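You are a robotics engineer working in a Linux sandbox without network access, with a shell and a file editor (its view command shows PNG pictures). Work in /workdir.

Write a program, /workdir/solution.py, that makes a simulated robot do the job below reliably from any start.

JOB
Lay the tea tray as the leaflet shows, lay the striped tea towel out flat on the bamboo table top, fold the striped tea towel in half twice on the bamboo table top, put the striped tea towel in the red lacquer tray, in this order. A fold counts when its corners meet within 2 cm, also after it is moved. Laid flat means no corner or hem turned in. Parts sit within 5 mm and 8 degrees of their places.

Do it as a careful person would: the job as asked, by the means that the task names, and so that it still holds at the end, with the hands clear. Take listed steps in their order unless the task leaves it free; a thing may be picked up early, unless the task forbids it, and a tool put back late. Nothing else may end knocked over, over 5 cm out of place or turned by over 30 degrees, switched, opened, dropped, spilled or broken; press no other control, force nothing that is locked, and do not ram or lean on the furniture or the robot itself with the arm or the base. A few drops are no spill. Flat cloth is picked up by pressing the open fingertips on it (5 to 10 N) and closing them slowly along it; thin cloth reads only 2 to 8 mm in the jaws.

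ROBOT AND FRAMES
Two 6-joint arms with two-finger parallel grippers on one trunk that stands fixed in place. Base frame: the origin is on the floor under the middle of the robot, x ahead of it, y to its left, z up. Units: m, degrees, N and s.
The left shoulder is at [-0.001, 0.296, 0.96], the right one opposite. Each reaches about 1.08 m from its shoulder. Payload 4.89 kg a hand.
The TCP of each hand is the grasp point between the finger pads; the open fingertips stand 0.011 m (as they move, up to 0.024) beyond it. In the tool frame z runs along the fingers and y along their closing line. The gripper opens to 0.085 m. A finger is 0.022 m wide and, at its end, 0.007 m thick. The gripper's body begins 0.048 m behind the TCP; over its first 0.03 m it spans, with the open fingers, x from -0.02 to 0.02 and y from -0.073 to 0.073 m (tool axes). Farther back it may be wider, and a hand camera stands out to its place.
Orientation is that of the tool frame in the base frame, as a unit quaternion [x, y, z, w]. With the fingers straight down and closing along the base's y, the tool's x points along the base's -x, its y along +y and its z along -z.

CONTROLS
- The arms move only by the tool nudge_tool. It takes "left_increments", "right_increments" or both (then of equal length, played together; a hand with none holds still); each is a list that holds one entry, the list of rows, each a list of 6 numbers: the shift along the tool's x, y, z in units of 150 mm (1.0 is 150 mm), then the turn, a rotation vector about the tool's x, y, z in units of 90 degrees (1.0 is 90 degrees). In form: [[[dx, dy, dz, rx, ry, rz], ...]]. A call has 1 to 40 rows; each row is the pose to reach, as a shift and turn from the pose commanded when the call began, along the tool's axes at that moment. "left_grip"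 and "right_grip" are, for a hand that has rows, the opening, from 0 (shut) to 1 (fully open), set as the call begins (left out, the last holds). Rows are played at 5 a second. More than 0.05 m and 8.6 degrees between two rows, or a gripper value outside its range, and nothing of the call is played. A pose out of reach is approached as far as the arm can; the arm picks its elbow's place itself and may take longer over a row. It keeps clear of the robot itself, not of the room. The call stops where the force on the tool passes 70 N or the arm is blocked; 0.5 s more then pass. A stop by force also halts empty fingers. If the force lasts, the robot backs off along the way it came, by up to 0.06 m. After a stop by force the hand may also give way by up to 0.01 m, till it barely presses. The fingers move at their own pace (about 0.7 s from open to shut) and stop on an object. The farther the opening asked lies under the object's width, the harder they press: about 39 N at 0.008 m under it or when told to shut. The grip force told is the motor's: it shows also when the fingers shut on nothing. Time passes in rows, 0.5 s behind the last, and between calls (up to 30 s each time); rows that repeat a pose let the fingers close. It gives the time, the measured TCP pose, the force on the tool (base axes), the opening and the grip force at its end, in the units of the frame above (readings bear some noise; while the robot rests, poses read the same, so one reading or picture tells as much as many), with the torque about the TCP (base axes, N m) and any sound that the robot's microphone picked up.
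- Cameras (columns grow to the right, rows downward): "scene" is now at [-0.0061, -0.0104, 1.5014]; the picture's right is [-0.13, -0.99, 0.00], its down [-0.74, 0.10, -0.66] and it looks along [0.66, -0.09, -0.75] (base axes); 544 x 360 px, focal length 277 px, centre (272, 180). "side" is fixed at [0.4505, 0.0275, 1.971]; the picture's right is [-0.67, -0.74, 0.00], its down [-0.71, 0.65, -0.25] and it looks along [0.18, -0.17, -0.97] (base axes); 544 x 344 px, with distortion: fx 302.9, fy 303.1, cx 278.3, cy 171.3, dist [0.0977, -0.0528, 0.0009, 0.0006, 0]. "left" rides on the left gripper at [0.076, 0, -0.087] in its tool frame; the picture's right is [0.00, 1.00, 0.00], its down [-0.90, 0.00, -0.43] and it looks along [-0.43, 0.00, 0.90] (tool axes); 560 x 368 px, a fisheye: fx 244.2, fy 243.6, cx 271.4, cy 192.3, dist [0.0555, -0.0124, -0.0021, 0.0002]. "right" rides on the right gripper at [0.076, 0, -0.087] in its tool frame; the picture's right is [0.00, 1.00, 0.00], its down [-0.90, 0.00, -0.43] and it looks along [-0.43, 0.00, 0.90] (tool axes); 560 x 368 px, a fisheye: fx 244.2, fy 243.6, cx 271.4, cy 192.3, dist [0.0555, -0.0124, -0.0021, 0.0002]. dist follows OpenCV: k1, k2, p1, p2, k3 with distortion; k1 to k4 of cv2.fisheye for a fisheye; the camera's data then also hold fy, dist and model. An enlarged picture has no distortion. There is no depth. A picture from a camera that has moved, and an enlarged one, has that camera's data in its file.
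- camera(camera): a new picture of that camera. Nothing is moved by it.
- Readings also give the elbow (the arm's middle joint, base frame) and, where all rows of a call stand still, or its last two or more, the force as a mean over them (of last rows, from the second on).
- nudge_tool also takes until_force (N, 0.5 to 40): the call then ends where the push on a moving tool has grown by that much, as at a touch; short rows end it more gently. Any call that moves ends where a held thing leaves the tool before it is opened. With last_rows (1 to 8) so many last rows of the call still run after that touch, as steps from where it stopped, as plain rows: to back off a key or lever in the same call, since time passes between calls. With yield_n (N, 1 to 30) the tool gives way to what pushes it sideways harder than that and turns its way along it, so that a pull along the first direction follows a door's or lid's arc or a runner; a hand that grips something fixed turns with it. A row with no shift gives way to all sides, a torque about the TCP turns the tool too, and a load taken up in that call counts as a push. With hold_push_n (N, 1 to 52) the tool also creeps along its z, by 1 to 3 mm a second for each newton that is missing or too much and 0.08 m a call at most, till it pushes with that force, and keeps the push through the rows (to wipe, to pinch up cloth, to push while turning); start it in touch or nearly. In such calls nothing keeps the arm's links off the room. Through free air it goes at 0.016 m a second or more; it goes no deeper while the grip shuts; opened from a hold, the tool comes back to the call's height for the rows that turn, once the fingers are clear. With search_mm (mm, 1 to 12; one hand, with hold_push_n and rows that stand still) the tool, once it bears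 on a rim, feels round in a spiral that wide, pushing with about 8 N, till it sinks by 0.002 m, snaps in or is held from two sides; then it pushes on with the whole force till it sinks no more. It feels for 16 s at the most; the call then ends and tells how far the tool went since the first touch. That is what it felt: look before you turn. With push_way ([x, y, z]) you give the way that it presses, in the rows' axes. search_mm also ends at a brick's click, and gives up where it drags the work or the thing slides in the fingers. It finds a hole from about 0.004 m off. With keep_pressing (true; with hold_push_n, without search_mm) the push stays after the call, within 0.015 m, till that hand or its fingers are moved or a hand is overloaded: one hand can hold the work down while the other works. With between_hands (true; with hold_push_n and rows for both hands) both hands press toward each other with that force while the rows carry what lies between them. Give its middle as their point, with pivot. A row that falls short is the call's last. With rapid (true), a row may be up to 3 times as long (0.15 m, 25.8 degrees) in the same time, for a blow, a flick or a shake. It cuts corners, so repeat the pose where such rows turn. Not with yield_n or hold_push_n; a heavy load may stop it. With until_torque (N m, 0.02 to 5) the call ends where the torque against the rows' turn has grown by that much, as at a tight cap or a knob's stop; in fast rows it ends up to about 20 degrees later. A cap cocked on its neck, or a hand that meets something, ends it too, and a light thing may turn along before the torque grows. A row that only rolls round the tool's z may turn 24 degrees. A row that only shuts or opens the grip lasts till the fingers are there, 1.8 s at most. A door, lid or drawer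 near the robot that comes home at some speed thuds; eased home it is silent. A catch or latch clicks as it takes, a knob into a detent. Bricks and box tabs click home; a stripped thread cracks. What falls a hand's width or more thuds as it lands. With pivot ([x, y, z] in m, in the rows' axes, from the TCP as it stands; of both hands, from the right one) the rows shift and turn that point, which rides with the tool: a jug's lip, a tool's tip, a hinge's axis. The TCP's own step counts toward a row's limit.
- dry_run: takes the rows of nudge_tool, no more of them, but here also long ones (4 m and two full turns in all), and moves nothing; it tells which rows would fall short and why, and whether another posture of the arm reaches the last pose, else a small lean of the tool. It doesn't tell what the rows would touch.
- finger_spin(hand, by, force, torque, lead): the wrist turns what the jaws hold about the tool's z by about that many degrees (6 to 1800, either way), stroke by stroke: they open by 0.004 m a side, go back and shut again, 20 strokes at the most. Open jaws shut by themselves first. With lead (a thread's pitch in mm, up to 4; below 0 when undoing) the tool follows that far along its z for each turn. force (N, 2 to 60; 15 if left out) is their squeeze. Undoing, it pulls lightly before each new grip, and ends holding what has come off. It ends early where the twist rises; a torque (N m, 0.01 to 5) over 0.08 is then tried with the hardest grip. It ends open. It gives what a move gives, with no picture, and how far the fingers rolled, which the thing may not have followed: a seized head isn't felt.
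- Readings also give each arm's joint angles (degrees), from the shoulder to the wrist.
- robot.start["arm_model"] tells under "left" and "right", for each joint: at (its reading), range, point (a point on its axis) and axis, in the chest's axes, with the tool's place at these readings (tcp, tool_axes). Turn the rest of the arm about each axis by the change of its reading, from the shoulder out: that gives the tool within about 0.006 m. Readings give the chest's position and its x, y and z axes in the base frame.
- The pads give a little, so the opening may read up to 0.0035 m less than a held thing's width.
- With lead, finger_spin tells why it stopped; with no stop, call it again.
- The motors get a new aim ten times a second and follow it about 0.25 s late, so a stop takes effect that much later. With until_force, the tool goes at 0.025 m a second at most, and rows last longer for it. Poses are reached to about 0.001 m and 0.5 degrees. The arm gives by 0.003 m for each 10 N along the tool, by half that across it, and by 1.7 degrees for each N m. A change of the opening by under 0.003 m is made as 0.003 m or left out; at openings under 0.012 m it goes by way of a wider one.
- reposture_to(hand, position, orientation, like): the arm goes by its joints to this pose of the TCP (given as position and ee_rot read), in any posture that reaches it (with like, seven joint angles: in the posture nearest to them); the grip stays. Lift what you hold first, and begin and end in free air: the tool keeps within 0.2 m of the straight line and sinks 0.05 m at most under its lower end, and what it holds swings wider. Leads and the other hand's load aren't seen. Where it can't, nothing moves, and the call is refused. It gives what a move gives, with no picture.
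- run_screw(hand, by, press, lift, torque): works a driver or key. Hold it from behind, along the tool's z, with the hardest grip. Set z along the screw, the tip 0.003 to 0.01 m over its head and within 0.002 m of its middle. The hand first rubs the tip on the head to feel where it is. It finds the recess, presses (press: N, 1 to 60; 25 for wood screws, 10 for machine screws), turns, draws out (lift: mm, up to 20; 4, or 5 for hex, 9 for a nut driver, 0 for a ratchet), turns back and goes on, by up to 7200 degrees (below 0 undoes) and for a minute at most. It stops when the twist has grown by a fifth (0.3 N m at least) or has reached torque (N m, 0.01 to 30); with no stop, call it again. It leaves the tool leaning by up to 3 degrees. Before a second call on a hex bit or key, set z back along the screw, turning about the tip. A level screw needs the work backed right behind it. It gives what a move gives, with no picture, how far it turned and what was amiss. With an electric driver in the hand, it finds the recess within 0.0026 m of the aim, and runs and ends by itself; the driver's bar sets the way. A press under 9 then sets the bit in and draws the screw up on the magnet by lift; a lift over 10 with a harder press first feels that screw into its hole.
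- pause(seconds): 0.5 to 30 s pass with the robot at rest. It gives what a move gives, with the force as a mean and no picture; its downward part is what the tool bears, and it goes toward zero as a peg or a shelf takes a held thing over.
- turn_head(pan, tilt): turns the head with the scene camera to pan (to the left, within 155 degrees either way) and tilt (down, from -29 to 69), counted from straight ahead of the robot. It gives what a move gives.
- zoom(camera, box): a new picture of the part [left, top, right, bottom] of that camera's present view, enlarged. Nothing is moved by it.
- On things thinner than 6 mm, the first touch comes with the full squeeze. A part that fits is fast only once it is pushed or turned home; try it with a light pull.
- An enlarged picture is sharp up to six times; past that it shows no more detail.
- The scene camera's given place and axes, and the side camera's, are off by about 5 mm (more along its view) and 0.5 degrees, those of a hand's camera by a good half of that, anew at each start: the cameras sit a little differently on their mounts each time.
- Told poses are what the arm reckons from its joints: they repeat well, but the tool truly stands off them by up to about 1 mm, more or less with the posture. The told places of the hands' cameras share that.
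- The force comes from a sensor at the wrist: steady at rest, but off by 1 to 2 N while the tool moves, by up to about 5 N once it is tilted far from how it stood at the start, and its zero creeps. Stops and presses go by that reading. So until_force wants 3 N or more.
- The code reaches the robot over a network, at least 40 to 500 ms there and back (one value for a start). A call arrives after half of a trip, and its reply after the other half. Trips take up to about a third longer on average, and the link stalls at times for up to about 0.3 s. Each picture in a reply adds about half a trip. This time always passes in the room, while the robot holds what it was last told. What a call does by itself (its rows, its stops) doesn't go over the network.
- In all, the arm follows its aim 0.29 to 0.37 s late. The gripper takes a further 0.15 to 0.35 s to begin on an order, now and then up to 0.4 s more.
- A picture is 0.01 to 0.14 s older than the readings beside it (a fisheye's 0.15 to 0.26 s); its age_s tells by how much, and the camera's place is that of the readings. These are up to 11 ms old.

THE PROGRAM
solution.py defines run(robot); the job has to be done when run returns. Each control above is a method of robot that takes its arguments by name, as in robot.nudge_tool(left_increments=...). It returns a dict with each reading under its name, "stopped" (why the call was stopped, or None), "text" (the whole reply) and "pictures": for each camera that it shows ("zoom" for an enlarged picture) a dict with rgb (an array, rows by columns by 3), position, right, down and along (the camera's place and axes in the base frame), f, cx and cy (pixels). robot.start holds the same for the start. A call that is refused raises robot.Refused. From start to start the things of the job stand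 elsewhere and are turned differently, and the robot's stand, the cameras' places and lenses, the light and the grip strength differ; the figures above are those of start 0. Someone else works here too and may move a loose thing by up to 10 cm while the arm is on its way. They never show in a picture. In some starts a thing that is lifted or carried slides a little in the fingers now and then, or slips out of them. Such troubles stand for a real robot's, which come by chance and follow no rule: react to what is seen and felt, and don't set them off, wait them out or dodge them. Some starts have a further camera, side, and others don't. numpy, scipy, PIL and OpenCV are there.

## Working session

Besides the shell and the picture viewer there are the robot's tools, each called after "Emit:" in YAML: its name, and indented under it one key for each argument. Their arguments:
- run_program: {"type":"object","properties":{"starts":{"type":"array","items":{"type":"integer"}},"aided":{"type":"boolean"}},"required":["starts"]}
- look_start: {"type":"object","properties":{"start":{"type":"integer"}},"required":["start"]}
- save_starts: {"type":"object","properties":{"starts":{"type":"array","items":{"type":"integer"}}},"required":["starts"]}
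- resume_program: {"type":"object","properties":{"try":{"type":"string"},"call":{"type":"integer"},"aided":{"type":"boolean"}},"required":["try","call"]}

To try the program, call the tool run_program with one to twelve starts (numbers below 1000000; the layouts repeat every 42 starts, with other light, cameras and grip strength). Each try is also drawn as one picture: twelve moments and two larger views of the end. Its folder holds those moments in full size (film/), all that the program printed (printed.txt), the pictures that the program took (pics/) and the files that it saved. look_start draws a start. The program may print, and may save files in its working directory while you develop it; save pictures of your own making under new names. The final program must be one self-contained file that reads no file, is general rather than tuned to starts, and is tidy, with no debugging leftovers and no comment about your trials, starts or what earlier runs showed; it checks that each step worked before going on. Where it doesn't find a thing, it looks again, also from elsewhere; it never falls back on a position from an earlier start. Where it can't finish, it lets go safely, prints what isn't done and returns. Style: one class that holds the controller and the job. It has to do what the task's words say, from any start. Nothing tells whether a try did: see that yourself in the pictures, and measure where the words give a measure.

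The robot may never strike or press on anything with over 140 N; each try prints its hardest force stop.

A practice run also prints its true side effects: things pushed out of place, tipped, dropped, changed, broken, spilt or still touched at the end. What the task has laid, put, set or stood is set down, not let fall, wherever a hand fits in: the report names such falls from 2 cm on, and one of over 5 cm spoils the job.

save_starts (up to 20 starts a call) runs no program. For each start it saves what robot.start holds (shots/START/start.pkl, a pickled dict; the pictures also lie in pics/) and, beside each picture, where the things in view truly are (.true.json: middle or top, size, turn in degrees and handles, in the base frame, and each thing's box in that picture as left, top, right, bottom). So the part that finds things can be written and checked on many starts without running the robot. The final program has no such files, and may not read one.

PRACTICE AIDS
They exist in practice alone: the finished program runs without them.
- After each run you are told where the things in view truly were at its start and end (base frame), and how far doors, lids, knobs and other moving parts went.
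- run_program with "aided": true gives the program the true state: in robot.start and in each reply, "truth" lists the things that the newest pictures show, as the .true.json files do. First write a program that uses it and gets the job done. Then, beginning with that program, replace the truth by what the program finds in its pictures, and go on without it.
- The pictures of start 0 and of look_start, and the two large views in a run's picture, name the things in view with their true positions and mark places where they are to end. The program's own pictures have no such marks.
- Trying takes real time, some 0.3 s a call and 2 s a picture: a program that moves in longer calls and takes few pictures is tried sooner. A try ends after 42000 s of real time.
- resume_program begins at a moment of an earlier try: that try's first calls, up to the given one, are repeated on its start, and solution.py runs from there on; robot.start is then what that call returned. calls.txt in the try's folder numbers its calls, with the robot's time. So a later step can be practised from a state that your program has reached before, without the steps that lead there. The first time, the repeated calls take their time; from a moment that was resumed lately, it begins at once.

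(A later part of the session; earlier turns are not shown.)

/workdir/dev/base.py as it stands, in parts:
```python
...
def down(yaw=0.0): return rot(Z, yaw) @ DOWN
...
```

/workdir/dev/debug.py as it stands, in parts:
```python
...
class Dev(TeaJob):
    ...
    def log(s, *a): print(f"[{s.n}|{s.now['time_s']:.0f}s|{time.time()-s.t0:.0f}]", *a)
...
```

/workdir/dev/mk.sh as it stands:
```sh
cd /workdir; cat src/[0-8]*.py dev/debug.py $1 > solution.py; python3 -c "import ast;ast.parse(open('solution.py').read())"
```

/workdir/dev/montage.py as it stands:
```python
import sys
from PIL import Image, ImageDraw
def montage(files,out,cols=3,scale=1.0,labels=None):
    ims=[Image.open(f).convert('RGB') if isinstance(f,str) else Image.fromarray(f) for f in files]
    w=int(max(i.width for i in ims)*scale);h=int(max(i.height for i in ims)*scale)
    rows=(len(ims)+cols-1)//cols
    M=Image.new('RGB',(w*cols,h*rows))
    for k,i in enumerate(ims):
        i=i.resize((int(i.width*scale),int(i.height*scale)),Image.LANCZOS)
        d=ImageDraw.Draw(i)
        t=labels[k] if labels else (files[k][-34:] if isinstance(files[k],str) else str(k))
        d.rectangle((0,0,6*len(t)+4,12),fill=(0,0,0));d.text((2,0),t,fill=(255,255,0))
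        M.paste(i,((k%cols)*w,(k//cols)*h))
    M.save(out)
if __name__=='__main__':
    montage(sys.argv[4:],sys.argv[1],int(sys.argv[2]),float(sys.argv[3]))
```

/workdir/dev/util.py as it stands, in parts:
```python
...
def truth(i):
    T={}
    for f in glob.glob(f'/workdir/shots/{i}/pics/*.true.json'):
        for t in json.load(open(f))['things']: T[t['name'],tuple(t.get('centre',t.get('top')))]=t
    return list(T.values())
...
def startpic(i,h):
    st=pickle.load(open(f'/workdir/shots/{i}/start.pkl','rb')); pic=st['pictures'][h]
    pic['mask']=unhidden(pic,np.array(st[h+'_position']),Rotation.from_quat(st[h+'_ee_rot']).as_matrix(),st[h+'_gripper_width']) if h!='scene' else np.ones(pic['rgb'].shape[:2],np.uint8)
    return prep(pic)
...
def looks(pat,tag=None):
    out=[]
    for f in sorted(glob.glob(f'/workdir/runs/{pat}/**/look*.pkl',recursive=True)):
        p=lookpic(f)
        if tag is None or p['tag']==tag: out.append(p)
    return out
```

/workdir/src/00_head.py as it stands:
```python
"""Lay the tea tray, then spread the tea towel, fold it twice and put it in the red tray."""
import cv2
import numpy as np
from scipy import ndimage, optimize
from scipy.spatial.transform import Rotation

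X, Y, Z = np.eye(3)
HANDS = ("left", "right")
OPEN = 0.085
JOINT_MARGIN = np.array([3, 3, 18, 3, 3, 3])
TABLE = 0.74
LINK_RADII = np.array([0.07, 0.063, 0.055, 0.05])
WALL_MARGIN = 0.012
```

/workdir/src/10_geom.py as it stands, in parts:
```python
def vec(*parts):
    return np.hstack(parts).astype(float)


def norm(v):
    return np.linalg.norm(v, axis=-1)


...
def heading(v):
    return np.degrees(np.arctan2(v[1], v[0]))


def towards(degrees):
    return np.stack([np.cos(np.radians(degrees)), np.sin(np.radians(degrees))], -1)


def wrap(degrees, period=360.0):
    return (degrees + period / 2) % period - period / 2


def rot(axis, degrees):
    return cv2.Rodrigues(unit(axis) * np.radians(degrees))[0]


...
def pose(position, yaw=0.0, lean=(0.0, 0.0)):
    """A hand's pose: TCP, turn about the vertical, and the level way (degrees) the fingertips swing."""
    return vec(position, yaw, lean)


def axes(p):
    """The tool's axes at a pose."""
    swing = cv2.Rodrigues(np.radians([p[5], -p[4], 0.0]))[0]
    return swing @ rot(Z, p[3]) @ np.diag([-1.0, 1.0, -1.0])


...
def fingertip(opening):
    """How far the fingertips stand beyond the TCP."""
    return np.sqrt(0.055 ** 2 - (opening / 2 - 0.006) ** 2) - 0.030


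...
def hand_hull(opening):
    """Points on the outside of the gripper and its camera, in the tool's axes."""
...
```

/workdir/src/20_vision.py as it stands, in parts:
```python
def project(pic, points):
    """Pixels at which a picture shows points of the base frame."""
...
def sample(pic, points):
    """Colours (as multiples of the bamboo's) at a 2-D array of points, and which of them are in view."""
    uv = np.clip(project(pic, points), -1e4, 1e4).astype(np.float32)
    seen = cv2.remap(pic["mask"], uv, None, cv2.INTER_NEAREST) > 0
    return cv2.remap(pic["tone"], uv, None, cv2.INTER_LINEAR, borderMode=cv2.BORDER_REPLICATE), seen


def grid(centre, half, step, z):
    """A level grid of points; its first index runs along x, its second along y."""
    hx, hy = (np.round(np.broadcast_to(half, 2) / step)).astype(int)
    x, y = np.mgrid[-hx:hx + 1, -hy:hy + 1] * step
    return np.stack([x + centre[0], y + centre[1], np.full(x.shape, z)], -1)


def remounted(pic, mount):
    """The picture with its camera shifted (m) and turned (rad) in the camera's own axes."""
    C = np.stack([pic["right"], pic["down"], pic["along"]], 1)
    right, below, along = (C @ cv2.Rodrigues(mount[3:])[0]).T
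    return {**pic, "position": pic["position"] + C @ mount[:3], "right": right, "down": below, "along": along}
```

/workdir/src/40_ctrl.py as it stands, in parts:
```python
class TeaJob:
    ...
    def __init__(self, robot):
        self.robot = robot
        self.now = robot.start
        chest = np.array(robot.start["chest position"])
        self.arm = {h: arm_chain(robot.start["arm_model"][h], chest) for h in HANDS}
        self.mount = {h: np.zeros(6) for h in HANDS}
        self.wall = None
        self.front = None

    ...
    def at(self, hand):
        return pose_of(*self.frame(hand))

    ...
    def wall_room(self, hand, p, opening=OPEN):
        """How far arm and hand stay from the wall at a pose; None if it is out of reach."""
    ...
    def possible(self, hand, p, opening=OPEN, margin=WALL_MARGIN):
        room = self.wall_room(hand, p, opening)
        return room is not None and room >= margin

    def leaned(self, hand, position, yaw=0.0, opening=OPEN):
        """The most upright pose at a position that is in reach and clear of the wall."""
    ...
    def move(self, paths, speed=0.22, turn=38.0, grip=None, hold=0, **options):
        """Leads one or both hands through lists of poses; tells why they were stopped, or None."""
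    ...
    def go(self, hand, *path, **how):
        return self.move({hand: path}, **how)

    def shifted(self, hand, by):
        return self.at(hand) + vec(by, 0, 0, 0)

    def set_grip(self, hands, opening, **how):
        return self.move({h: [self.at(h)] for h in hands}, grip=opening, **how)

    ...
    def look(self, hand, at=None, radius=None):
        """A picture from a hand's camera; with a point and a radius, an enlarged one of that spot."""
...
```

View /workdir/view/m.jpg

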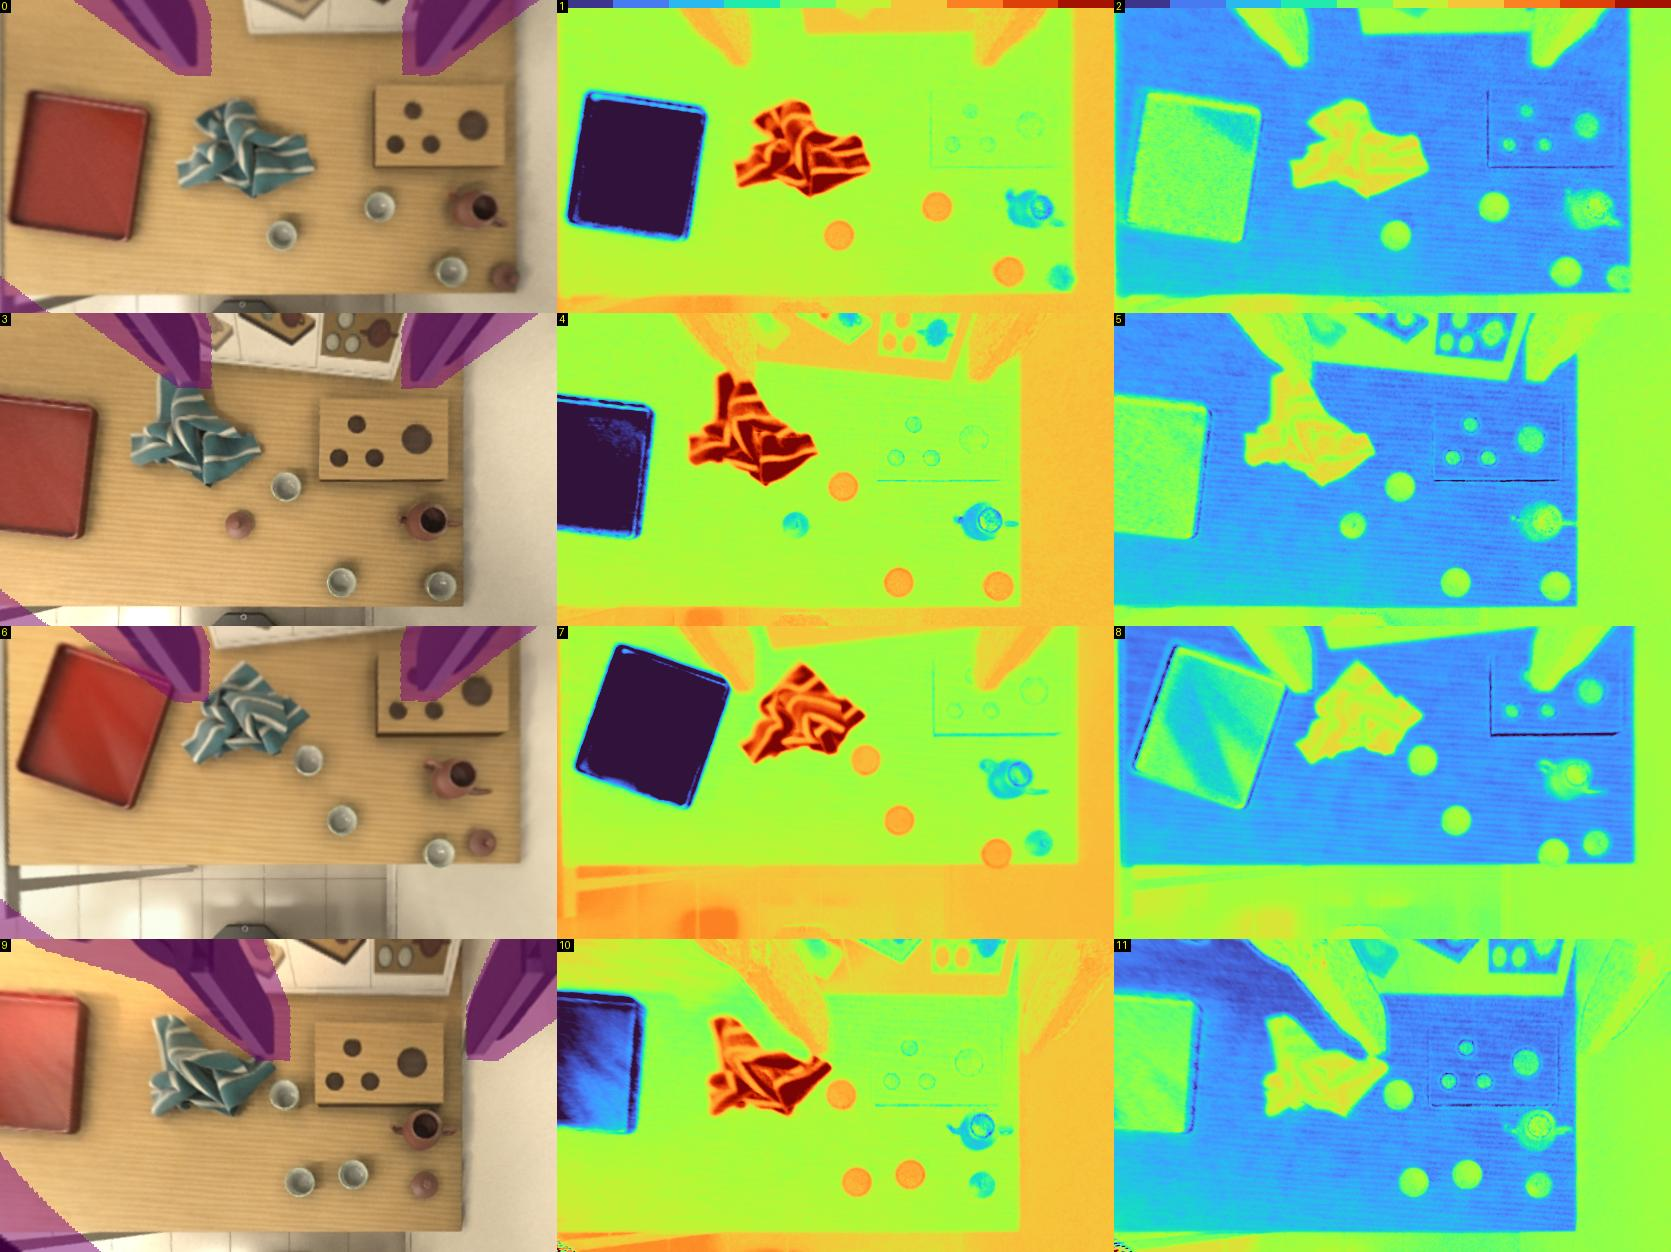

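```bash
cd /workdir; cat >> src/00_head.py <<'E'

# The tea set. The tray's axes: x along its length toward the cups, y to the left of that.
TRAY_HALF, TRAY_TOP, RECESS_FLOOR = np.array([0.1125, 0.07]), 0.023, 0.019
RECESSES = np.array([(-0.0565, 0.0), (0.0495, -0.026), (0.018, 0.0335), (0.0805, 0.0335)])
RECESS_RADII = (0.0268, 0.0165, 0.0165, 0.0165)
# ring: radius and height of the edge that a part is measured by; grip: width and height of the
# place where it is held; low: how far down on it the fingers come.
PARTS = {
    "teapot": {"radius": 0.033, "height": 0.055, "ring": (0.0197, 0.055), "grip": (0.066, 0.030), "low": 0.013},
    "lid": {"radius": 0.0245, "height": 0.028, "ring": (0.0245, 0.007), "grip": (0.0146, 0.025), "low": 0.015},
    "cup": {"radius": 0.025, "height": 0.033, "ring": (0.0247, 0.033), "grip": (0.049, 0.032), "low": 0.013},
}
# Spout and handle as chains of balls: distance from the pot's axis, height, radius.
SPOUT = np.array([(32, 24, 6.5), (47, 30, 5.2), (56, 50, 3.5)]) / 1000
HANDLE = np.array([(-30, 41, 3.7), (-46, 44, 3.7), (-54, 39, 3.7), (-55, 28, 3.7),
                   (-50, 21, 3.7), (-33, 18, 3.7)]) / 1000
E
cat >> src/20_vision.py <<'E'


def hues(tone):
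    """How much greener than red, and how much bluer than green, a colour is than the bamboo."""
    light = np.log(tone + 0.02)
    return light[..., 1] - light[..., 0], light[..., 2] - light[..., 1]


def clay_share(tone):
    green, blue = hues(tone)
    return np.clip((0.5 * blue - green) / 0.22, 0, 1)


def materials(tone):
    green, blue = hues(tone)
    return {"wood": (np.abs(green) < 0.09) & (blue + green < 0.22) & (blue < 0.16),
            "pale": (green > 0.09) & (green < 0.3) & (blue + green > 0.26),
            "teal": (green > 0.31) & (blue > 0.2),
            "clay": (0.5 * blue - green > 0.12) & (green < -0.04),
            "red": green < -0.2}


def disc(radius):
    n = int(np.ceil(radius))
    return (np.hypot(*np.mgrid[-n:n + 1, -n:n + 1]) <= radius).astype(np.uint8)


def grown(mask, radius):
    change = cv2.dilate if radius > 0 else cv2.erode
    return change(mask.astype(np.uint8), disc(abs(radius))) > 0


def largest(mask, weight=None):
    """The connected part of a mask with the most pixels, or the most weight."""
    labels, count = ndimage.label(mask)
    sums = np.bincount(labels[mask if weight is None else mask & weight], minlength=count + 1)
    return (labels == sums.argmax()) & mask


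def round_spots(mask, points, radius, least, allowed=True):
    """Middles of the round patches of that radius in a mask, the clearest first."""
    step = points[1, 0, 0] - points[0, 0, 0]
    kernels = [disc(r / step).astype(np.float32) for r in (0.9 * radius, radius + 0.004, radius + 0.011)]
    inner, near, far = (cv2.filter2D(mask.astype(np.float32), -1, k) for k in kernels)
    score = (inner / kernels[0].sum() - 0.8 * (far - near) / (kernels[2].sum() - kernels[1].sum())) * allowed
    spots = []
    while score.max() > least:
        spots.append(points.reshape(-1, 3)[score.argmax()])
        score[norm(points - spots[-1]) < 1.7 * radius] = 0
    return spots


def fit_ring(pic, guess, radius, shade, reach=0.012):
    """Finds a level ring across which shade(colour) rises outward: its middle and its radius, or None."""
    step = 0.0005
    points = grid(guess, radius + reach + 0.003, step, guess[2])
    tone, seen = sample(pic, points)
    slopes = np.array(np.gradient(cv2.GaussianBlur(shade(tone), (0, 0), 1.2))) * seen
    slopes /= np.hypot(*slopes) + np.percentile(np.hypot(*slopes), 90) + 1e-6
    n = int(radius / step) + 5
    way = np.mgrid[-n:n + 1, -n:n + 1] * step / radius
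    band = np.exp(-((np.hypot(*way) - 1) * radius / 0.0008) ** 2)
    votes = sum(cv2.filter2D(s, -1, w * band) for s, w in zip(slopes, way))
    centre = points.reshape(-1, 3)[np.argmax(np.where(norm(points - guess) < reach, votes, -np.inf))]

    rays, radii = towards(np.arange(0, 360, 3)), radius + np.arange(-0.003, 0.003, 0.0001)
    tone, seen = sample(pic, centre + radii[:, None] * np.c_[rays, np.zeros(len(rays))][:, None])
    rise = ndimage.gaussian_filter(shade(tone), (0.7, 3), order=(0, 1), mode=("wrap", "nearest"))
    usable = seen.all(1) & (rise.max(1) > 0.25 * np.percentile(rise.max(1), 80))
    if usable.mean() < 0.35:
        return None
    A, found = np.c_[rays, np.ones(len(rays))][usable], radii[rise.argmax(1)][usable]
    fit = vec(0, 0, np.median(found))
    for width in (0.001, 0.0006, 0.0004, 0.0003, 0.0003):
        weight = 1 / (1 + ((found - A @ fit) / width) ** 2)
        fit = np.linalg.lstsq(A * weight[:, None], found * weight, rcond=None)[0]
    if np.sum(np.abs(found - A @ fit) < 0.0005) < max(0.3 * len(rays), 0.55 * seen.all(1).sum()):
        return None
    return centre + vec(fit[:2], 0), fit[2]
E
cat > src/25_teavision.py <<'E'


def find_table(pic):
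    """The x of the table's front edge and the y of its right edge, which stands at the wall."""
    points = grid((0.65, -0.25), (0.45, 0.65), 0.002, TABLE)
    tone, seen = sample(pic, points)
    wood = materials(tone)["wood"] & seen
    top = largest(grown(grown(wood, -12), 12))
    edges = []
    for axis in (0, 1):
        border = top & np.roll(seen & ~top, 1, axis) & np.roll(seen & ~wood, 6, axis)
        votes = ndimage.gaussian_filter1d(border.sum(1 - axis).astype(float), 1.5)
        edges.append(points[0, 0, axis] + (votes.argmax() - 0.5) * 0.002 if votes.max() > 12 else None)
    return edges


def on_tray(tray, local, height):
    """Base-frame places of points given in the axes of the tea tray (x, y, heading)."""
    flat = tray[:2] + np.atleast_2d(local) @ rot(Z, tray[2])[:2, :2].T
    return np.c_[flat, np.full(len(flat), TABLE + height)]


def find_tea_tray(pic):
    """The empty tea tray's place (x, y, heading), by the pattern of its recesses."""
    points = grid((0.7, -0.25), (0.35, 0.55), 0.002, TABLE + TRAY_TOP)
    tone, seen = sample(pic, points)
    dark = seen & (tone[..., 0] < 0.72 * cv2.morphologyEx(tone[..., 0], cv2.MORPH_CLOSE, disc(17)))
    small = np.array(round_spots(dark, points, RECESS_RADII[1], 0.6))
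    for large in round_spots(dark, points, RECESS_RADII[0], 0.6) if len(small) >= 3 else []:
        trays = [vec(large[:2] - RECESSES[0, 0] * towards(a), a) for a in range(-180, 180)]
        misses = [norm(on_tray(t, RECESSES[1:], TRAY_TOP)[:, None] - small).min(1).max() for t in trays]
        if min(misses) < 0.008:
            return trays[np.argmin(misses)]
    return None


def find_recesses(pic, tray, reach=0.012):
    """The middles of those recesses that lie open in a picture, by their numbers."""
    rings = [fit_ring(pic, p, r, lambda tone: np.log(tone[..., 0] + 0.3), reach)
             for p, r in zip(on_tray(tray, RECESSES, TRAY_TOP), RECESS_RADII)]
    return {i: ring[0] for i, ring in enumerate(rings) if ring and abs(ring[1] - RECESS_RADII[i]) < 0.0015}


def fit_mount(pics, tray):
    """How a hand's camera sits on its mount, and the tray's place, from several views of the recesses."""
    views = [(pic, i, project(pic, p)) for pic in pics for i, p in find_recesses(pic, tray).items()]
    if len(views) < 3 * len(pics):
        return None

    def misses(v):
        places = on_tray(tray + v[6:], RECESSES, TRAY_TOP)
        angles = [(project(remounted(pic, v[:6]), places[i]) - pixel) / pic["f"] for pic, i, pixel in views]
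        return vec(np.ravel(angles) / 0.001, v[:3] / 0.004, v[3:6] / 0.005)

    fit = optimize.least_squares(misses, np.zeros(9), loss="soft_l1", x_scale=vec(np.full(8, 0.003), 1))
    return (fit.x[:6], tray + fit.x[6:]) if np.abs(fit.fun).max() < 8 else None


def find_parts(pic, area):
    """Rough places of the tea things within an area (front, back, right, left): (kind, foot)."""
    def view(height):
        points = grid((np.mean(area[:2]), np.mean(area[2:])), np.diff(area)[::2] / 2 + 0.05, 0.002, TABLE + height)
        tone, seen = sample(pic, points)
        x, y = points[..., 0], points[..., 1]
        inside = (x > area[0] + 0.005) & (x < area[1]) & (y > area[2] + 0.012) & (y < area[3])
        return points, {k: m & seen for k, m in materials(tone).items()}, inside

    points, made, inside = view(0.033)
    cups = round_spots(made["pale"] & ~grown(made["teal"], 1), points, 0.025, 0.55, inside)
    lacquer = grown(grown(made["clay"], -24), 36)
    pots = round_spots(made["clay"] & ~lacquer, points, 0.034, 0.62, inside)
    points, made, inside = view(0.011)
    lids = round_spots(made["clay"] & ~lacquer, points, 0.0245, 0.55, inside)
    depth = [np.percentile(sample(pic, grid(p, 0.016, 0.002, TABLE + 0.055))[0][..., 0], 30) for p in pots]
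    pots = [pots[i] for i in np.argsort(depth)[:1]]
    lids = [p for p in lids if all(norm(p[:2] - q[:2]) > 0.045 for q in pots)]
    return [(kind, vec(p[:2], TABLE)) for kind, spots in (("teapot", pots), ("lid", lids), ("cup", cups)) for p in spots]


def measure_part(pic, kind, foot, reach=0.012, held=False):
    """The exact place of a part's foot; the height of a held part follows from how large it looks."""
    radius, height = PARTS[kind]["ring"]
    shade = {"teapot": lambda tone: np.log(tone[..., 0] + 0.1), "lid": lambda tone: -clay_share(tone),
             "cup": lambda tone: -np.log(tone[..., 2] + 0.1) - hues(tone)[0]}[kind]
    ring = fit_ring(pic, foot + height * Z, radius, shade, reach)
    if ring is None or abs(ring[1] - radius) > 0.0025:
        return None
    scale = radius / ring[1] if held else 1.0
    return pic["position"] + (ring[0] - pic["position"]) * scale - height * Z


def teapot_limbs(foot, spout):
    """Spout and handle as balls (middle, radius), for a spout that points to that heading."""
    balls = np.vstack([np.linspace(a, b, 6) for limb in (SPOUT, HANDLE) for a, b in zip(limb, limb[1:])])
    return [(foot + vec(towards(spout) * out, up), radius) for out, up, radius in balls]


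def find_spout(pics, foot):
    """The heading of the teapot's spout, and by how much (mm2) it fits better than the opposite one."""
    step, headings = 0.0007, np.arange(-180, 180, 1.5)
    points = grid(foot, 0.095, step, foot[2] + 0.03)
    body = [(foot + h * Z, np.interp(h, (0.006, 0.017, 0.038, 0.052), (0.023, 0.034, 0.034, 0.024)))
            for h in np.arange(0, 0.056, 0.003)]

    def outline(eye, balls):
        mask = np.zeros(points.shape[:2], np.uint8)
        for middle, radius in balls:
            scale = (eye[2] - points[0, 0, 2]) / (eye[2] - middle[2])
            i, j, _ = (eye + (middle - eye) * scale - points[0, 0]) / step * 16
            cv2.circle(mask, (int(j), int(i)), int(radius * scale / step * 16), 1, -1, shift=4)
        return mask > 0

    scores = np.zeros(len(headings))
    for pic in pics:
        tone, seen = sample(pic, points)
        gain = (2 * clay_share(tone) - 0.8) * (seen & ~outline(pic["position"], body))
        scores += [gain[outline(pic["position"], teapot_limbs(foot, a))].sum() for a in headings]
    scores = ndimage.gaussian_filter1d(scores, 1, mode="wrap") * (1000 * step) ** 2
    best = headings[scores.argmax()]
    return best, scores.max() - scores[np.abs(wrap(headings - best)) > 90].max()
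E
cat > dev/t6.py <<'E'
exec(open('dev/util.py').read())
import time
N={'teapot':'clay teapot','lid':'teapot lid','cup':'small tea cup'}
for r in ('006_start27','006_start10','006_start5'):
    S=looks(r,'survey'); tr=S[0]['truth']; T=tr['bamboo table top'][0]['top']
    print(r,'table',T[0]-.345,T[1]-.465)
    for p in S:
        t0=time.time(); e=find_table(p); tray=find_tea_tray(p); P=find_parts(p,vec(T[0]-.345,T[0]+.04,T[1]-.465,T[1]+.465))
        print(e,tray,[(k,int(1000*min(norm(f[:2]-t['centre'][:2]) for t in tr[N[k]]))) for k,f in P],round(time.time()-t0,2))
    m,tray=fit_mount(looks(r,'cal'),tray); print(m*1000,tray)
    for tag,k in (('pot','teapot'),('lid','lid'),('cup','cup')):
        p=remounted(looks(r,tag)[0],m); c=vec(tr[N[k]][0]['centre'][:2],.74)
        f=measure_part(p,k,c+[.005,.004,0]); print(k,(f-c)*1000,(measure_part(p,k,c,held=True)-c)*1000)
        if k=='teapot': print(tr[N[k]][0]['yaw']+180,find_spout([p],f),find_spout([remounted(S[0],m)],f),find_spout([remounted(S[1],m)],f))
for i in range(32):
    tr=truth(i); T=[t['top'] for t in tr if 'bamboo' in t['name']]
    if not T: continue
    T=T[0]; out=[]
    for h in ('right','scene'):
        p=startpic(i,h); e=find_table(p); out.append([None if a is None else int(1000*(a-b)) for a,b in zip(e,(T[0]-.345,T[1]-.465))])
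    print(i,out,end='; ')
E
python3 dev/t6.py
```

```text
006_start27 table 0.43900000000000006 -0.685
[np.float64(0.42900000000000005), np.float64(-0.685)] [ 0.729  -0.5355 89.    ] [('teapot', 6), ('lid', 6), ('cup', 4), ('cup', 7), ('cup', 5), ('cup', 499)] 0.55
[np.float64(0.43100000000000005), np.float64(-0.687)] [ 0.729  -0.5355 89.    ] [('teapot', 7), ('lid', 5), ('lid', 906), ('cup', 4), ('cup', 7), ('cup', 7)] 0.6
[ 0.6694  1.2172  1.5183 -3.7275 -1.6026 -1.772 ] [ 0.7329 -0.5353 90.1427]
teapot [-1.3294  1.6725  0.    ] [-1.3219  0.6891  5.3938]
59.0 (np.float64(60.0), np.float64(77.02781643395116)) (np.float64(60.0), np.float64(154.1394471950804)) (np.float64(60.0), np.float64(88.2530902821722))
lid [-1.2928  2.131   0.    ] [-1.2926  2.3255  2.2384]
cup [-1.6564  0.7068  0.    ] [-1.6475 -0.0131  3.4212]
006_start10 table 0.43900000000000006 -0.585
[np.float64(0.43100000000000005), np.float64(-0.589)] [ 0.728  -0.4375 90.    ] [('teapot', 7), ('lid', 3), ('cup', 4), ('cup', 6), ('cup', 7), ('cup', 593)] 0.54
[np.float64(0.43300000000000005), np.float64(-0.589)] [ 0.728  -0.4375 90.    ] [('teapot', 7), ('lid', 4), ('lid', 508), ('cup', 6), ('cup', 6), ('cup', 0), ('cup', 597)] 0.58
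[-0.6637  1.9534 -1.3196  0.079   2.6585 -1.4573] [ 0.7326 -0.4365 89.9103]
teapot [-1.5028  1.5067  0.    ] [-1.4768  0.8952  7.6418]
85.0 (np.float64(85.5), np.float64(103.52597239256227)) (np.float64(85.5), np.float64(75.41925943695503)) (np.float64(85.5), np.float64(65.80847878247272))
lid [-1.6144  1.013   0.    ] [-1.6055  0.3912  3.3242]
cup [-1.653  0.212  0.   ] [-1.6527 -0.4655  3.1669]
006_start5 table 0.539 -0.685
[np.float64(0.533), np.float64(-0.6930000000000001)] None [('teapot', 5), ('lid', 5), ('cup', 5), ('cup', 5), ('cup', 4), ('cup', 233)] 0.54
[np.float64(0.535), np.float64(-0.6930000000000001)] [ 0.832  -0.5415 90.    ] [('teapot', 3), ('lid', 5), ('lid', 821), ('cup', 6), ('cup', 6), ('cup', 5), ('cup', 246)] 0.48
[ 1.5482  0.5174  1.7149 -1.411  -3.6702  1.0535] [ 0.8337 -0.5379 89.9471]
teapot [-0.4476 -1.7405  0.    ] [-0.5765 -3.3775  7.3636]
241.0 (np.float64(-118.5), np.float64(68.38859673496222)) (np.float64(-118.5), np.float64(93.32722552904863)) (np.float64(-120.0), np.float64(55.83575220033117))
lid [-1.3191 -1.4962  0.    ] [-1.3353 -1.8342  3.2107]
cup [-0.3934 -1.5679  0.    ] [-0.4065 -2.2523  3.2392]
0 [[-7, 0], [266, 878]]; 1 [[-6, 2], [-14, -16]]; 2 [[-8, None], [-18, -10]]; 4 [[-8, 2], [-30, -4]]; 5 [[-22, None], [-14, 4]]; 6 [[-38, None], [-30, 884]]; 7 [[-6, -4], [-14, 6]]; 8 [[-14, None], [-16, 2]]; 9 [[1, -6], [-20, 8]]; 10 [[-12, None], [-24, -16]]; 11 [[-10, None], [-16, 2]]; 12 [[-10, 0], [-32, 860]]; 13 [[-2, -4], [-12, 441]]; 14 [[-3, 0], [394, 16]]; 15 [[-6, None], [-14, 8]]; 16 [[-12, -4], [-28, 4]]; 17 [[-10, 0], [-14, 12]]; 18 [[-4, -6], [-32, -12]]; 19 [[-13, -2], [-15, -10]]; 20 [[-13, None], [-27, 0]]; 21 [[-6, -2], [-20, -2]]; 22 [[-2, -6], [-38, 14]]; 23 [[-13, None], [-19, 4]]; 24 [[-4, -4], [-22, 504]]; 25 [[-8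, -4], [-26, 4]]; 26 [[-20, None], [-30, 498]]; 27 [[-12, None], [-10, -8]]; 28 [[-13, None], [-15, 0]]; 29 [[-8, None], [-32, 32]]; 30 [[-8, 0], [-24, -16]]; 31 [[-22, None], [-18, -6]]; 
```

```bash
cd /workdir
python3 - <<'E'
s=open('src/00_head.py').read()
s=s.replace('(0.0197, 0.055)','(0.0206, 0.055)').replace('"ring": (0.0245, 0.007)','"ring": (0.0248, 0.007)').replace('(0.0247, 0.033)','(0.0251, 0.033)')
open('src/00_head.py','w').write(s)
s=open('src/25_teavision.py').read()
s=s.replace('''        return points, {k: m & seen for k, m in materials(tone).items()}, inside
''','''        return points, {k: m & seen for k, m in materials(tone).items()}, inside & grown(seen, -8)
''').replace('lacquer = grown(grown(made["clay"], -24), 36)','lacquer = grown(grown(made["red"], -20), 32)')
s+='''

def find_leaflet(pic, behind):
    """The x at which the leaflet begins, seen in a picture that shows the table beyond x = behind."""
    points = grid((behind + 0.1, pic["position"][1]), (0.1, 0.4), 0.002, TABLE)
    tone, seen = sample(pic, points)
    made = materials(tone)
    paper = grown(grown(made["pale"] & seen & ~grown(made["teal"], 8), -2), 2)
    paper &= np.maximum.accumulate(made["wood"] & seen, axis=0)
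    return points[paper.sum(1) > 8, 0, 0].min(initial=behind + 0.08)


def map_points():
    return grid((0.7, -0.15), (0.5, 0.7), MAP_STEP, TABLE)


def map_height(heights, points):
    """What a height map holds at some points."""
    cells = np.round((points[..., :2] - (0.2, -0.85)) / MAP_STEP).astype(int)
    return heights[tuple(np.moveaxis(np.clip(cells, 0, np.array(heights.shape) - 1), -1, 0))]


def widened(heights, by):
    return cv2.dilate(heights, disc(by / MAP_STEP))
'''
open('src/25_teavision.py','w').write(s)
E
cat >> src/00_head.py <<'E'
LID_SEAT = 0.049
MAP_STEP = 0.0025
TRAVEL = TABLE + 0.15
E
cat > src/50_tea.py <<'E'

    # ---------------------------------------------------------------- the workplace

    def off_wall(self, hand, p, opening=OPEN):
        """The pose, moved away from the wall if it lies too near it."""
        for _ in range(3):
            room = self.wall_room(hand, p, opening)
            if room is None or room > WALL_MARGIN / 2:
                break
            p = p + vec(0, WALL_MARGIN - room, 0, 0, 0, 0)
        return p

    def route(self, hand, target, height=TRAVEL):
        """A way for an empty hand: up to a safe height, across, and down."""
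        ends = [vec(p[:2], max(p[2], height), p[3:]) for p in (self.at(hand), target)]
        across = [self.off_wall(hand, p, self.opening(hand)) for p in np.linspace(*ends, 7)[1:-1]]
        return [ends[0], *across, ends[1], target]

    def travel(self, targets, height=TRAVEL, **how):
        stopped = self.move({h: self.route(h, p, height) for h, p in targets.items()}, hold=1, **how)
        if stopped:
            raise RuntimeError(f"a hand was stopped on its way ({stopped})")

    def find_workplace(self):
        """Finds the table's edges, the leaflet and the tea tray, and how the right camera sits."""
        self.travel({"left": LEFT_REST, "right": pose((0.6, -0.3, 1.1))})
        for x, y in ((0.6, -0.3), (0.5, -0.3), (0.7, -0.3), (0.55, -0.2)):
            self.travel({"right": self.leaned("right", vec(x, y, 1.1))})
            self.front, self.wall = find_table(self.look("right"))
            if self.front is not None and self.wall is not None:
                break
        else:
            raise RuntimeError("the table's edges were not found")
        for attempt in range(4):
            pic = self.overview(attempt)
            tray = find_tea_tray(pic)
            fitted = None if tray is None else fit_mount(self.views_of(on_tray(tray, (0.015, 0), TRAY_TOP)[0]), tray)
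            if fitted:
                self.mount["right"], self.tray = fitted
                pic = remounted(pic, self.mount["right"])
                self.front, self.wall = (old if new is None else new
                                         for old, new in zip((self.front, self.wall), find_table(pic)))
                self.back = find_leaflet(pic, self.tray[0] + TRAY_HALF[1])
                return
        raise RuntimeError("the tea tray was not found")

    def views_of(self, spot):
        pics = []
        for yaw in (-75, 0, 75):
            self.travel({"right": self.leaned("right", spot + vec(0.03 * towards(yaw), 0.15), yaw)})
            pics.append(self.look("right", spot, 0.12))
        return pics

    def overview(self, attempt=0):
        """A picture of the table's right half, each further attempt from another place."""
        offset = ((0, 0), (-0.04, 0.12), (0.04, -0.05), (0, 0.25))[attempt % 4]
        self.travel({"right": self.leaned("right", vec(vec(self.front + 0.2, self.wall + 0.26) + offset, 1.07))})
        return self.look("right")

    def parts_in(self, pic):
        parts = []
        for kind, foot in find_parts(pic, vec(self.front, self.back - 0.02, self.wall, self.wall + 0.9)):
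            eye = pic["position"]
            raised = eye + (foot - eye) * (1 - RECESS_FLOOR / (eye[2] - TABLE))
            parts.append((kind, raised if self.over_tea_tray(raised) else foot))
        return parts

    def over_tea_tray(self, points):
        return (np.abs((points[..., :2] - self.tray[:2]) @ rot(Z, self.tray[2])[:2, :2]) < TRAY_HALF).all(-1)

    def height_map(self, pics, without=None):
        """How high things stand on the table, leaving out the part whose foot is given."""
        points = map_points()
        layers = [TRAY_TOP * self.over_tea_tray(points), np.clip(3 * (points[..., 0] - self.back), 0, 0.3)]
        tone, seen = sample(pics[0], points)
        made = materials(tone)
        teal = grown(made["teal"] & seen & (points[..., 0] > self.front), -1)
        cloth = grown(teal, 6) & ~made["wood"]
        layers += [cloth * np.minimum(0.015 + MAP_STEP * ndimage.distance_transform_edt(cloth), 0.08),
                   0.02 * grown(grown(made["red"] & seen, -16), 18)]
        for kind, foot in [part for pic in pics for part in self.parts_in(pic)] + self.seated:
            if without is None or norm(foot[:2] - without[:2]) > 0.02:
                top = foot[2] - TABLE + PARTS[kind]["height"]
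                layers.append(top * (norm(points[..., :2] - foot[:2]) < PARTS[kind]["radius"]))
        for middle, radius in teapot_limbs(self.seated[0][1], self.tray[2]) if self.seated else []:
            layers.append((middle[2] + radius - TABLE) * (norm(points[..., :2] - middle[:2]) < radius))
        return TABLE + np.max(layers, axis=0)

    # ---------------------------------------------------------------- the tea tray

    def lay_tea_tray(self):
        self.find_workplace()
        places = on_tray(self.tray, RECESSES, RECESS_FLOOR)
        self.seat("teapot", places[0])
        self.seat("lid", self.seated[0][1] + LID_SEAT * Z)
        for place in places[1:]:
            self.seat("cup", place)

    def seat(self, kind, place):
        """Brings a part to its place, again and again till it is seen to sit there."""
        misses = 0
        for _ in range(10):
            found = self.locate(kind, misses)
            if found is None:
                misses += 1
            elif self.transfer(kind, *found, place) and self.sits(kind, place):
                return
        raise RuntimeError(f"the {kind} could not be set in its place")

    def locate(self, kind, attempt):
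        """A loose part of that kind: its foot, its spout's heading if it has one, and the things round it."""
        wide = self.overview(attempt)
        loose = [foot for k, foot in self.parts_in(wide)
                 if k == kind and all(norm(foot[:2] - f[:2]) > 0.02 for s, f in self.seated if s == kind)]
        wanted = 3 - sum(k == "cup" for k, _ in self.seated) if kind == "cup" else 1
        for rough in sorted(loose[:wanted + attempt], key=lambda foot: norm(foot[:2] - self.tray[:2])):
            above = vec(rough[0] + 0.02, max(rough[1], self.wall + 0.12), TRAVEL)
            self.travel({"right": self.leaned("right", above)}, grip=OPEN)
            near = self.look("right", rough + 0.02 * Z, 0.1)
            foot = measure_part(near, kind, rough, 0.02)
            if foot is not None:
                heights = self.height_map([wide], foot)
                return foot, self.spout_heading(near, foot) if kind == "teapot" else None, heights
        return None

    def spout_heading(self, pic, foot):
        """Where spout and handle look too much alike, a view from their side tells them apart."""
        spout, lead = find_spout([pic], foot)
        if lead < 40:
            yaw = wrap(spout + 90, 180)
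            above = vec(foot[:2] - 0.04 * towards(yaw), TRAVEL)
            self.travel({"right": self.leaned("right", np.maximum(above, (0, self.wall + 0.13, 0)), yaw)})
            spout, _ = find_spout([pic, self.look("right", foot + 0.03 * Z, 0.1)], foot)
        return spout

    def sits(self, kind, place):
        pic = self.look("right", place + 0.02 * Z, 0.08)
        foot = measure_part(pic, kind, place, 0.008)
        if kind == "lid":
            good = lid_is_on(pic, place)
        else:
            good = foot is not None and norm(foot - place) < 0.0033
        if good and kind == "teapot":
            good = abs(wrap(find_spout([pic], foot)[0] - self.tray[2], 180)) < 5
        if good:
            self.seated.append((kind, place if kind == "lid" else foot))
        return good

    def plan_transfer(self, kind, foot, spout, heights, place, turn):
        """The poses in which to take and to set down a part; turn None leaves its heading free."""
        opening = PARTS[kind]["grip"][0] + GRIP_PLAY
        yaws = range(-165, 166, 15) if spout is None else [
            wrap(spout + side + off) for side in (0, 180) for off in range(-40, 41, 10)]
        for margin, higher in ((0.010, 0), (0.005, 0), (0.005, 0.012 * (kind != "lid")), (0.0025, 0)):
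            ground, plans = widened(heights, margin), []

            def fits(p):
                hull = p[:3] + hand_hull(opening) @ axes(p).T
                return ((hull[:, 2] > map_height(ground, hull) + 0.001).all()
                        and self.possible("right", p, opening, min(WALL_MARGIN, 2 * margin)))

            for tilt in range(-55, 31, 5):
                takes = [p for p in (hold_pose(kind, foot, yaw, tilt, higher) for yaw in yaws) if fits(p)]
                if turn is None:
                    sets = [p for p in (hold_pose(kind, place, yaw, tilt, higher) for yaw in yaws) if takes and fits(p)]
                    pairs = [(a, b) for a in takes for b in sets]
                else:
                    pairs = [(a, hold_pose(kind, place, wrap(a[3] + turn), tilt, higher)) for a in takes]
                    pairs = [(a, b) for a, b in pairs if fits(b)]
                for a, b in pairs:
                    askew = 0 if spout is None else abs(wrap(a[3] - spout, 180))
                    cost = abs(tilt + 5) + max(tilt, 0) + abs(a[3] - b[3]) / 8 + abs(a[3] - 30) / 15 + askew / 3
                    plans.append((cost, a, b))
            if plans:
                return min(plans, key=lambda plan: plan[0])[1:]
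        return None

    def plan_stopover(self, kind, foot, spout, heights, turn):
        """A free spot away from the wall where a part can be set down and taken anew, with the poses for it."""
        spots = grid((self.front + 0.17, self.wall + 0.35), (0.12, 0.24), 0.015, TABLE).reshape(-1, 3)
        for room in (0.085, 0.07):
            free = spots[map_height(widened(heights, room), spots) < TABLE + 0.002]
            cost = norm(free - foot) + 3 * np.maximum(self.wall + 0.22 - free[:, 1], 0)
            for spot in free[np.argsort(cost)[:6:2]]:
                for share in (1, 0.7, 0.4) if turn else (1,):
                    plan = self.plan_transfer(kind, foot, spout, heights, spot, turn and turn * share)
                    if plan:
                        return spot, plan
        raise RuntimeError(f"the {kind} stands where the hand can't take it")

    def transfer(self, kind, foot, spout, heights, place):
        """Moves a part toward its place; tells whether it was set down there."""
        width = PARTS[kind]["grip"][0]
        turn = None if spout is None else wrap(self.tray[2] - spout)
        goal, plan = place, self.plan_transfer(kind, foot, spout, heights, place, turn)
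        if plan is None:
            goal, plan = self.plan_stopover(kind, foot, spout, heights, turn)
        take, put = plan
        done = (self.take_part(kind, foot, take, heights)
                and self.carry_part(kind, take[:3] - foot, put, goal, heights)
                and self.set_part_down(kind, put[:3] - goal, goal))
        self.set_grip(["right"], width + GRIP_PLAY)
        self.go("right", self.shifted("right", 0.03 * Z), self.shifted("right", (0, 0.003, 0.08)), speed=0.1, hold=1)
        return done and goal is place

    def take_part(self, kind, foot, take, heights):
        width = PARTS[kind]["grip"][0]
        self.travel({"right": take + vec(0.055 * Z, 0, 0, 0)}, grip=width + GRIP_PLAY)
        exact = measure_part(self.look("right", foot + PARTS[kind]["ring"][1] * Z, 0.05), kind, foot, 0.008)
        if exact is None:
            return False
        take = take + vec(exact - foot, 0, 0, 0)
        self.go("right", take + vec((PARTS[kind]["height"] - PARTS[kind]["low"] + 0.005) * Z, 0, 0, 0), speed=0.1)
        if self.go("right", take, speed=0.025, until_force=5):
            return False
        self.set_grip(["right"], width - 0.011, hold=4)
        return self.holds(kind)

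    def holds(self, kind):
        return abs(self.opening("right") + 0.0015 - PARTS[kind]["grip"][0]) < 0.006

    def carry_part(self, kind, reach, put, goal, heights):
        """Carries the held part upright to just above its goal, low and round what is in the way."""
        start, width = self.at("right"), PARTS[kind]["grip"][0]
        origin = start[:3] - reach
        under_part, under_hand = widened(heights, PARTS[kind]["radius"] + 0.012), widened(heights, 0.012)
        under_limbs = widened(heights, 0.07) - 0.012 if kind == "teapot" else under_part
        turns = np.linspace(0, put[3] - start[3], 31)
        bends = grid((origin + goal) / 2, 0.12, 0.03, TABLE).reshape(-1, 3)
        bends = np.maximum(bends, (self.front + 0.04, min(origin[1], goal[1]), 0))
        tracks = [np.vstack([np.linspace(origin, b, 16), np.linspace(b, goal, 16)[1:]]) for b in bends]
        track = min(tracks, key=lambda t: norm(np.diff(t[:, :2], axis=0)) @ (1 + 100 * (map_height(under_part, t[1:]) - TABLE)))
        path = []
        for spot, turn in zip(track, turns):
            R = rot(Z, turn)
            p = self.off_wall("right", pose(vec(spot[:2], 0) + R @ reach, start[3] + turn, R[:2, :2] @ start[4:]), width)
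            hull, spot = p[:3] + hand_hull(width) @ axes(p).T, p[:3] - R @ reach
            p[2] += 0.012 + max(map_height(under_part, spot), map_height(under_limbs, spot),
                                (map_height(under_hand, hull) - hull[:, 2]).max())
            path.append(p)
        path = np.array(path)
        along = vec(0, np.cumsum(norm(np.diff(path[:, :2], axis=0))))
        path[:, 2] = (path[:, 2] - np.abs(along - along[:, None])).max(1)
        hover = put + vec(HOVER * Z, 0, 0, 0)
        stopped = self.go("right", vec(start[:2], path[0, 2], start[3:]), *path, hover, speed=0.12, hold=1)
        return not stopped and self.holds(kind)

    def set_part_down(self, kind, reach, goal):
        """Sees how the part now hangs in the fingers, brings it over its goal and lowers it till it bears."""
        expected = self.at("right")[:3] - reach
        pic = self.look("right", expected + PARTS[kind]["ring"][1] * Z, 0.06)
        foot = measure_part(pic, kind, expected, held=True)
        seated = self.shifted("right", goal - (expected if foot is None else foot))
        if self.go("right", seated + vec(0.009 * Z, 0, 0, 0), speed=0.04):
            return False
        self.go("right", seated - vec(0.008 * Z, 0, 0, 0), speed=0.007, until_force=3.5)
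        return self.holds(kind)
E
cat >> src/25_teavision.py <<'E'


def hold_pose(kind, foot, yaw, tilt, higher=0.0):
    """The pose of a hand that holds a part, tilted about the line between its pads."""
    width, height = PARTS[kind]["grip"]
    p = pose(foot + height * Z, yaw, towards(yaw) * tilt)
    across, upright = np.abs(towards(90 - tilt))
    beyond = (height - PARTS[kind]["low"] - higher - 0.011 * across) / upright
    return p + vec(axes(p)[:, 2] * (beyond - fingertip(width)), 0, 0, 0)


def lid_is_on(pic, place):
    return True
E
cat >> src/00_head.py <<'E'
GRIP_PLAY = 0.015
HOVER = 0.018
LEFT_REST = np.array([0.5, 0.25, 1.05, 0, 0, 0])
E
sed -i 's/        self.front = None/        self.front = None\n        self.back = None\n        self.tray = None\n        self.seated = []/' src/40_ctrl.py
cat >> dev/debug.py <<'E'

def brief(v):
    if isinstance(v, dict): return 'pic' if 'rgb' in v else {k: brief(x) for k, x in v.items()}
    if isinstance(v, np.ndarray): return v.round(4).tolist() if v.size <= 12 else f'arr{v.shape}'
    if isinstance(v, (list, tuple)): return [brief(x) for x in v[:8]]
    if isinstance(v, (float, np.floating)): return round(float(v), 4)
    if isinstance(v, np.bool_): return bool(v)
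    return v
def trace(*names):
    for name in names:
        def wrapit(name=name):
            f = getattr(TeaJob, name)
            def g(s, *a, **k):
                old, s.tag = s.tag, name
                r = f(s, *a, **k); s.tag = old
                s.log(name, brief(a), '->', brief(r)); return r
            setattr(Dev, name, g)
        wrapit()
def tracef(*names):
    for name in names:
        def wrapit(name=name):
            f = globals()[name]
            def g(*a, **k):
                r = f(*a, **k); print('   ', name, brief(a), '->', brief(r)); return r
            globals()[name] = g
        wrapit()
_logfile = open('log.txt', 'w')
_print = print
def print(*a, **k): _print(*a, **k, file=_logfile, flush=True)
E
cat > dev/e4.py <<'E'
trace('locate','plan_transfer','take_part','carry_part','set_part_down','sits'); tracef('measure_part','find_spout')
def run(robot):
    s=Dev(robot)
    try: s.lay_tea_tray(); _print('TEA DONE',s.n,s.now['time_s'],time.time()-s.t0)
    except Exception: _print(traceback.format_exc())
    _print(brief(dict(front=s.front,wall=s.wall,back=s.back,tray=s.tray,mount=s.mount['right'])))
E
sh dev/mk.sh dev/e4.py
```

```text
(no output)
```

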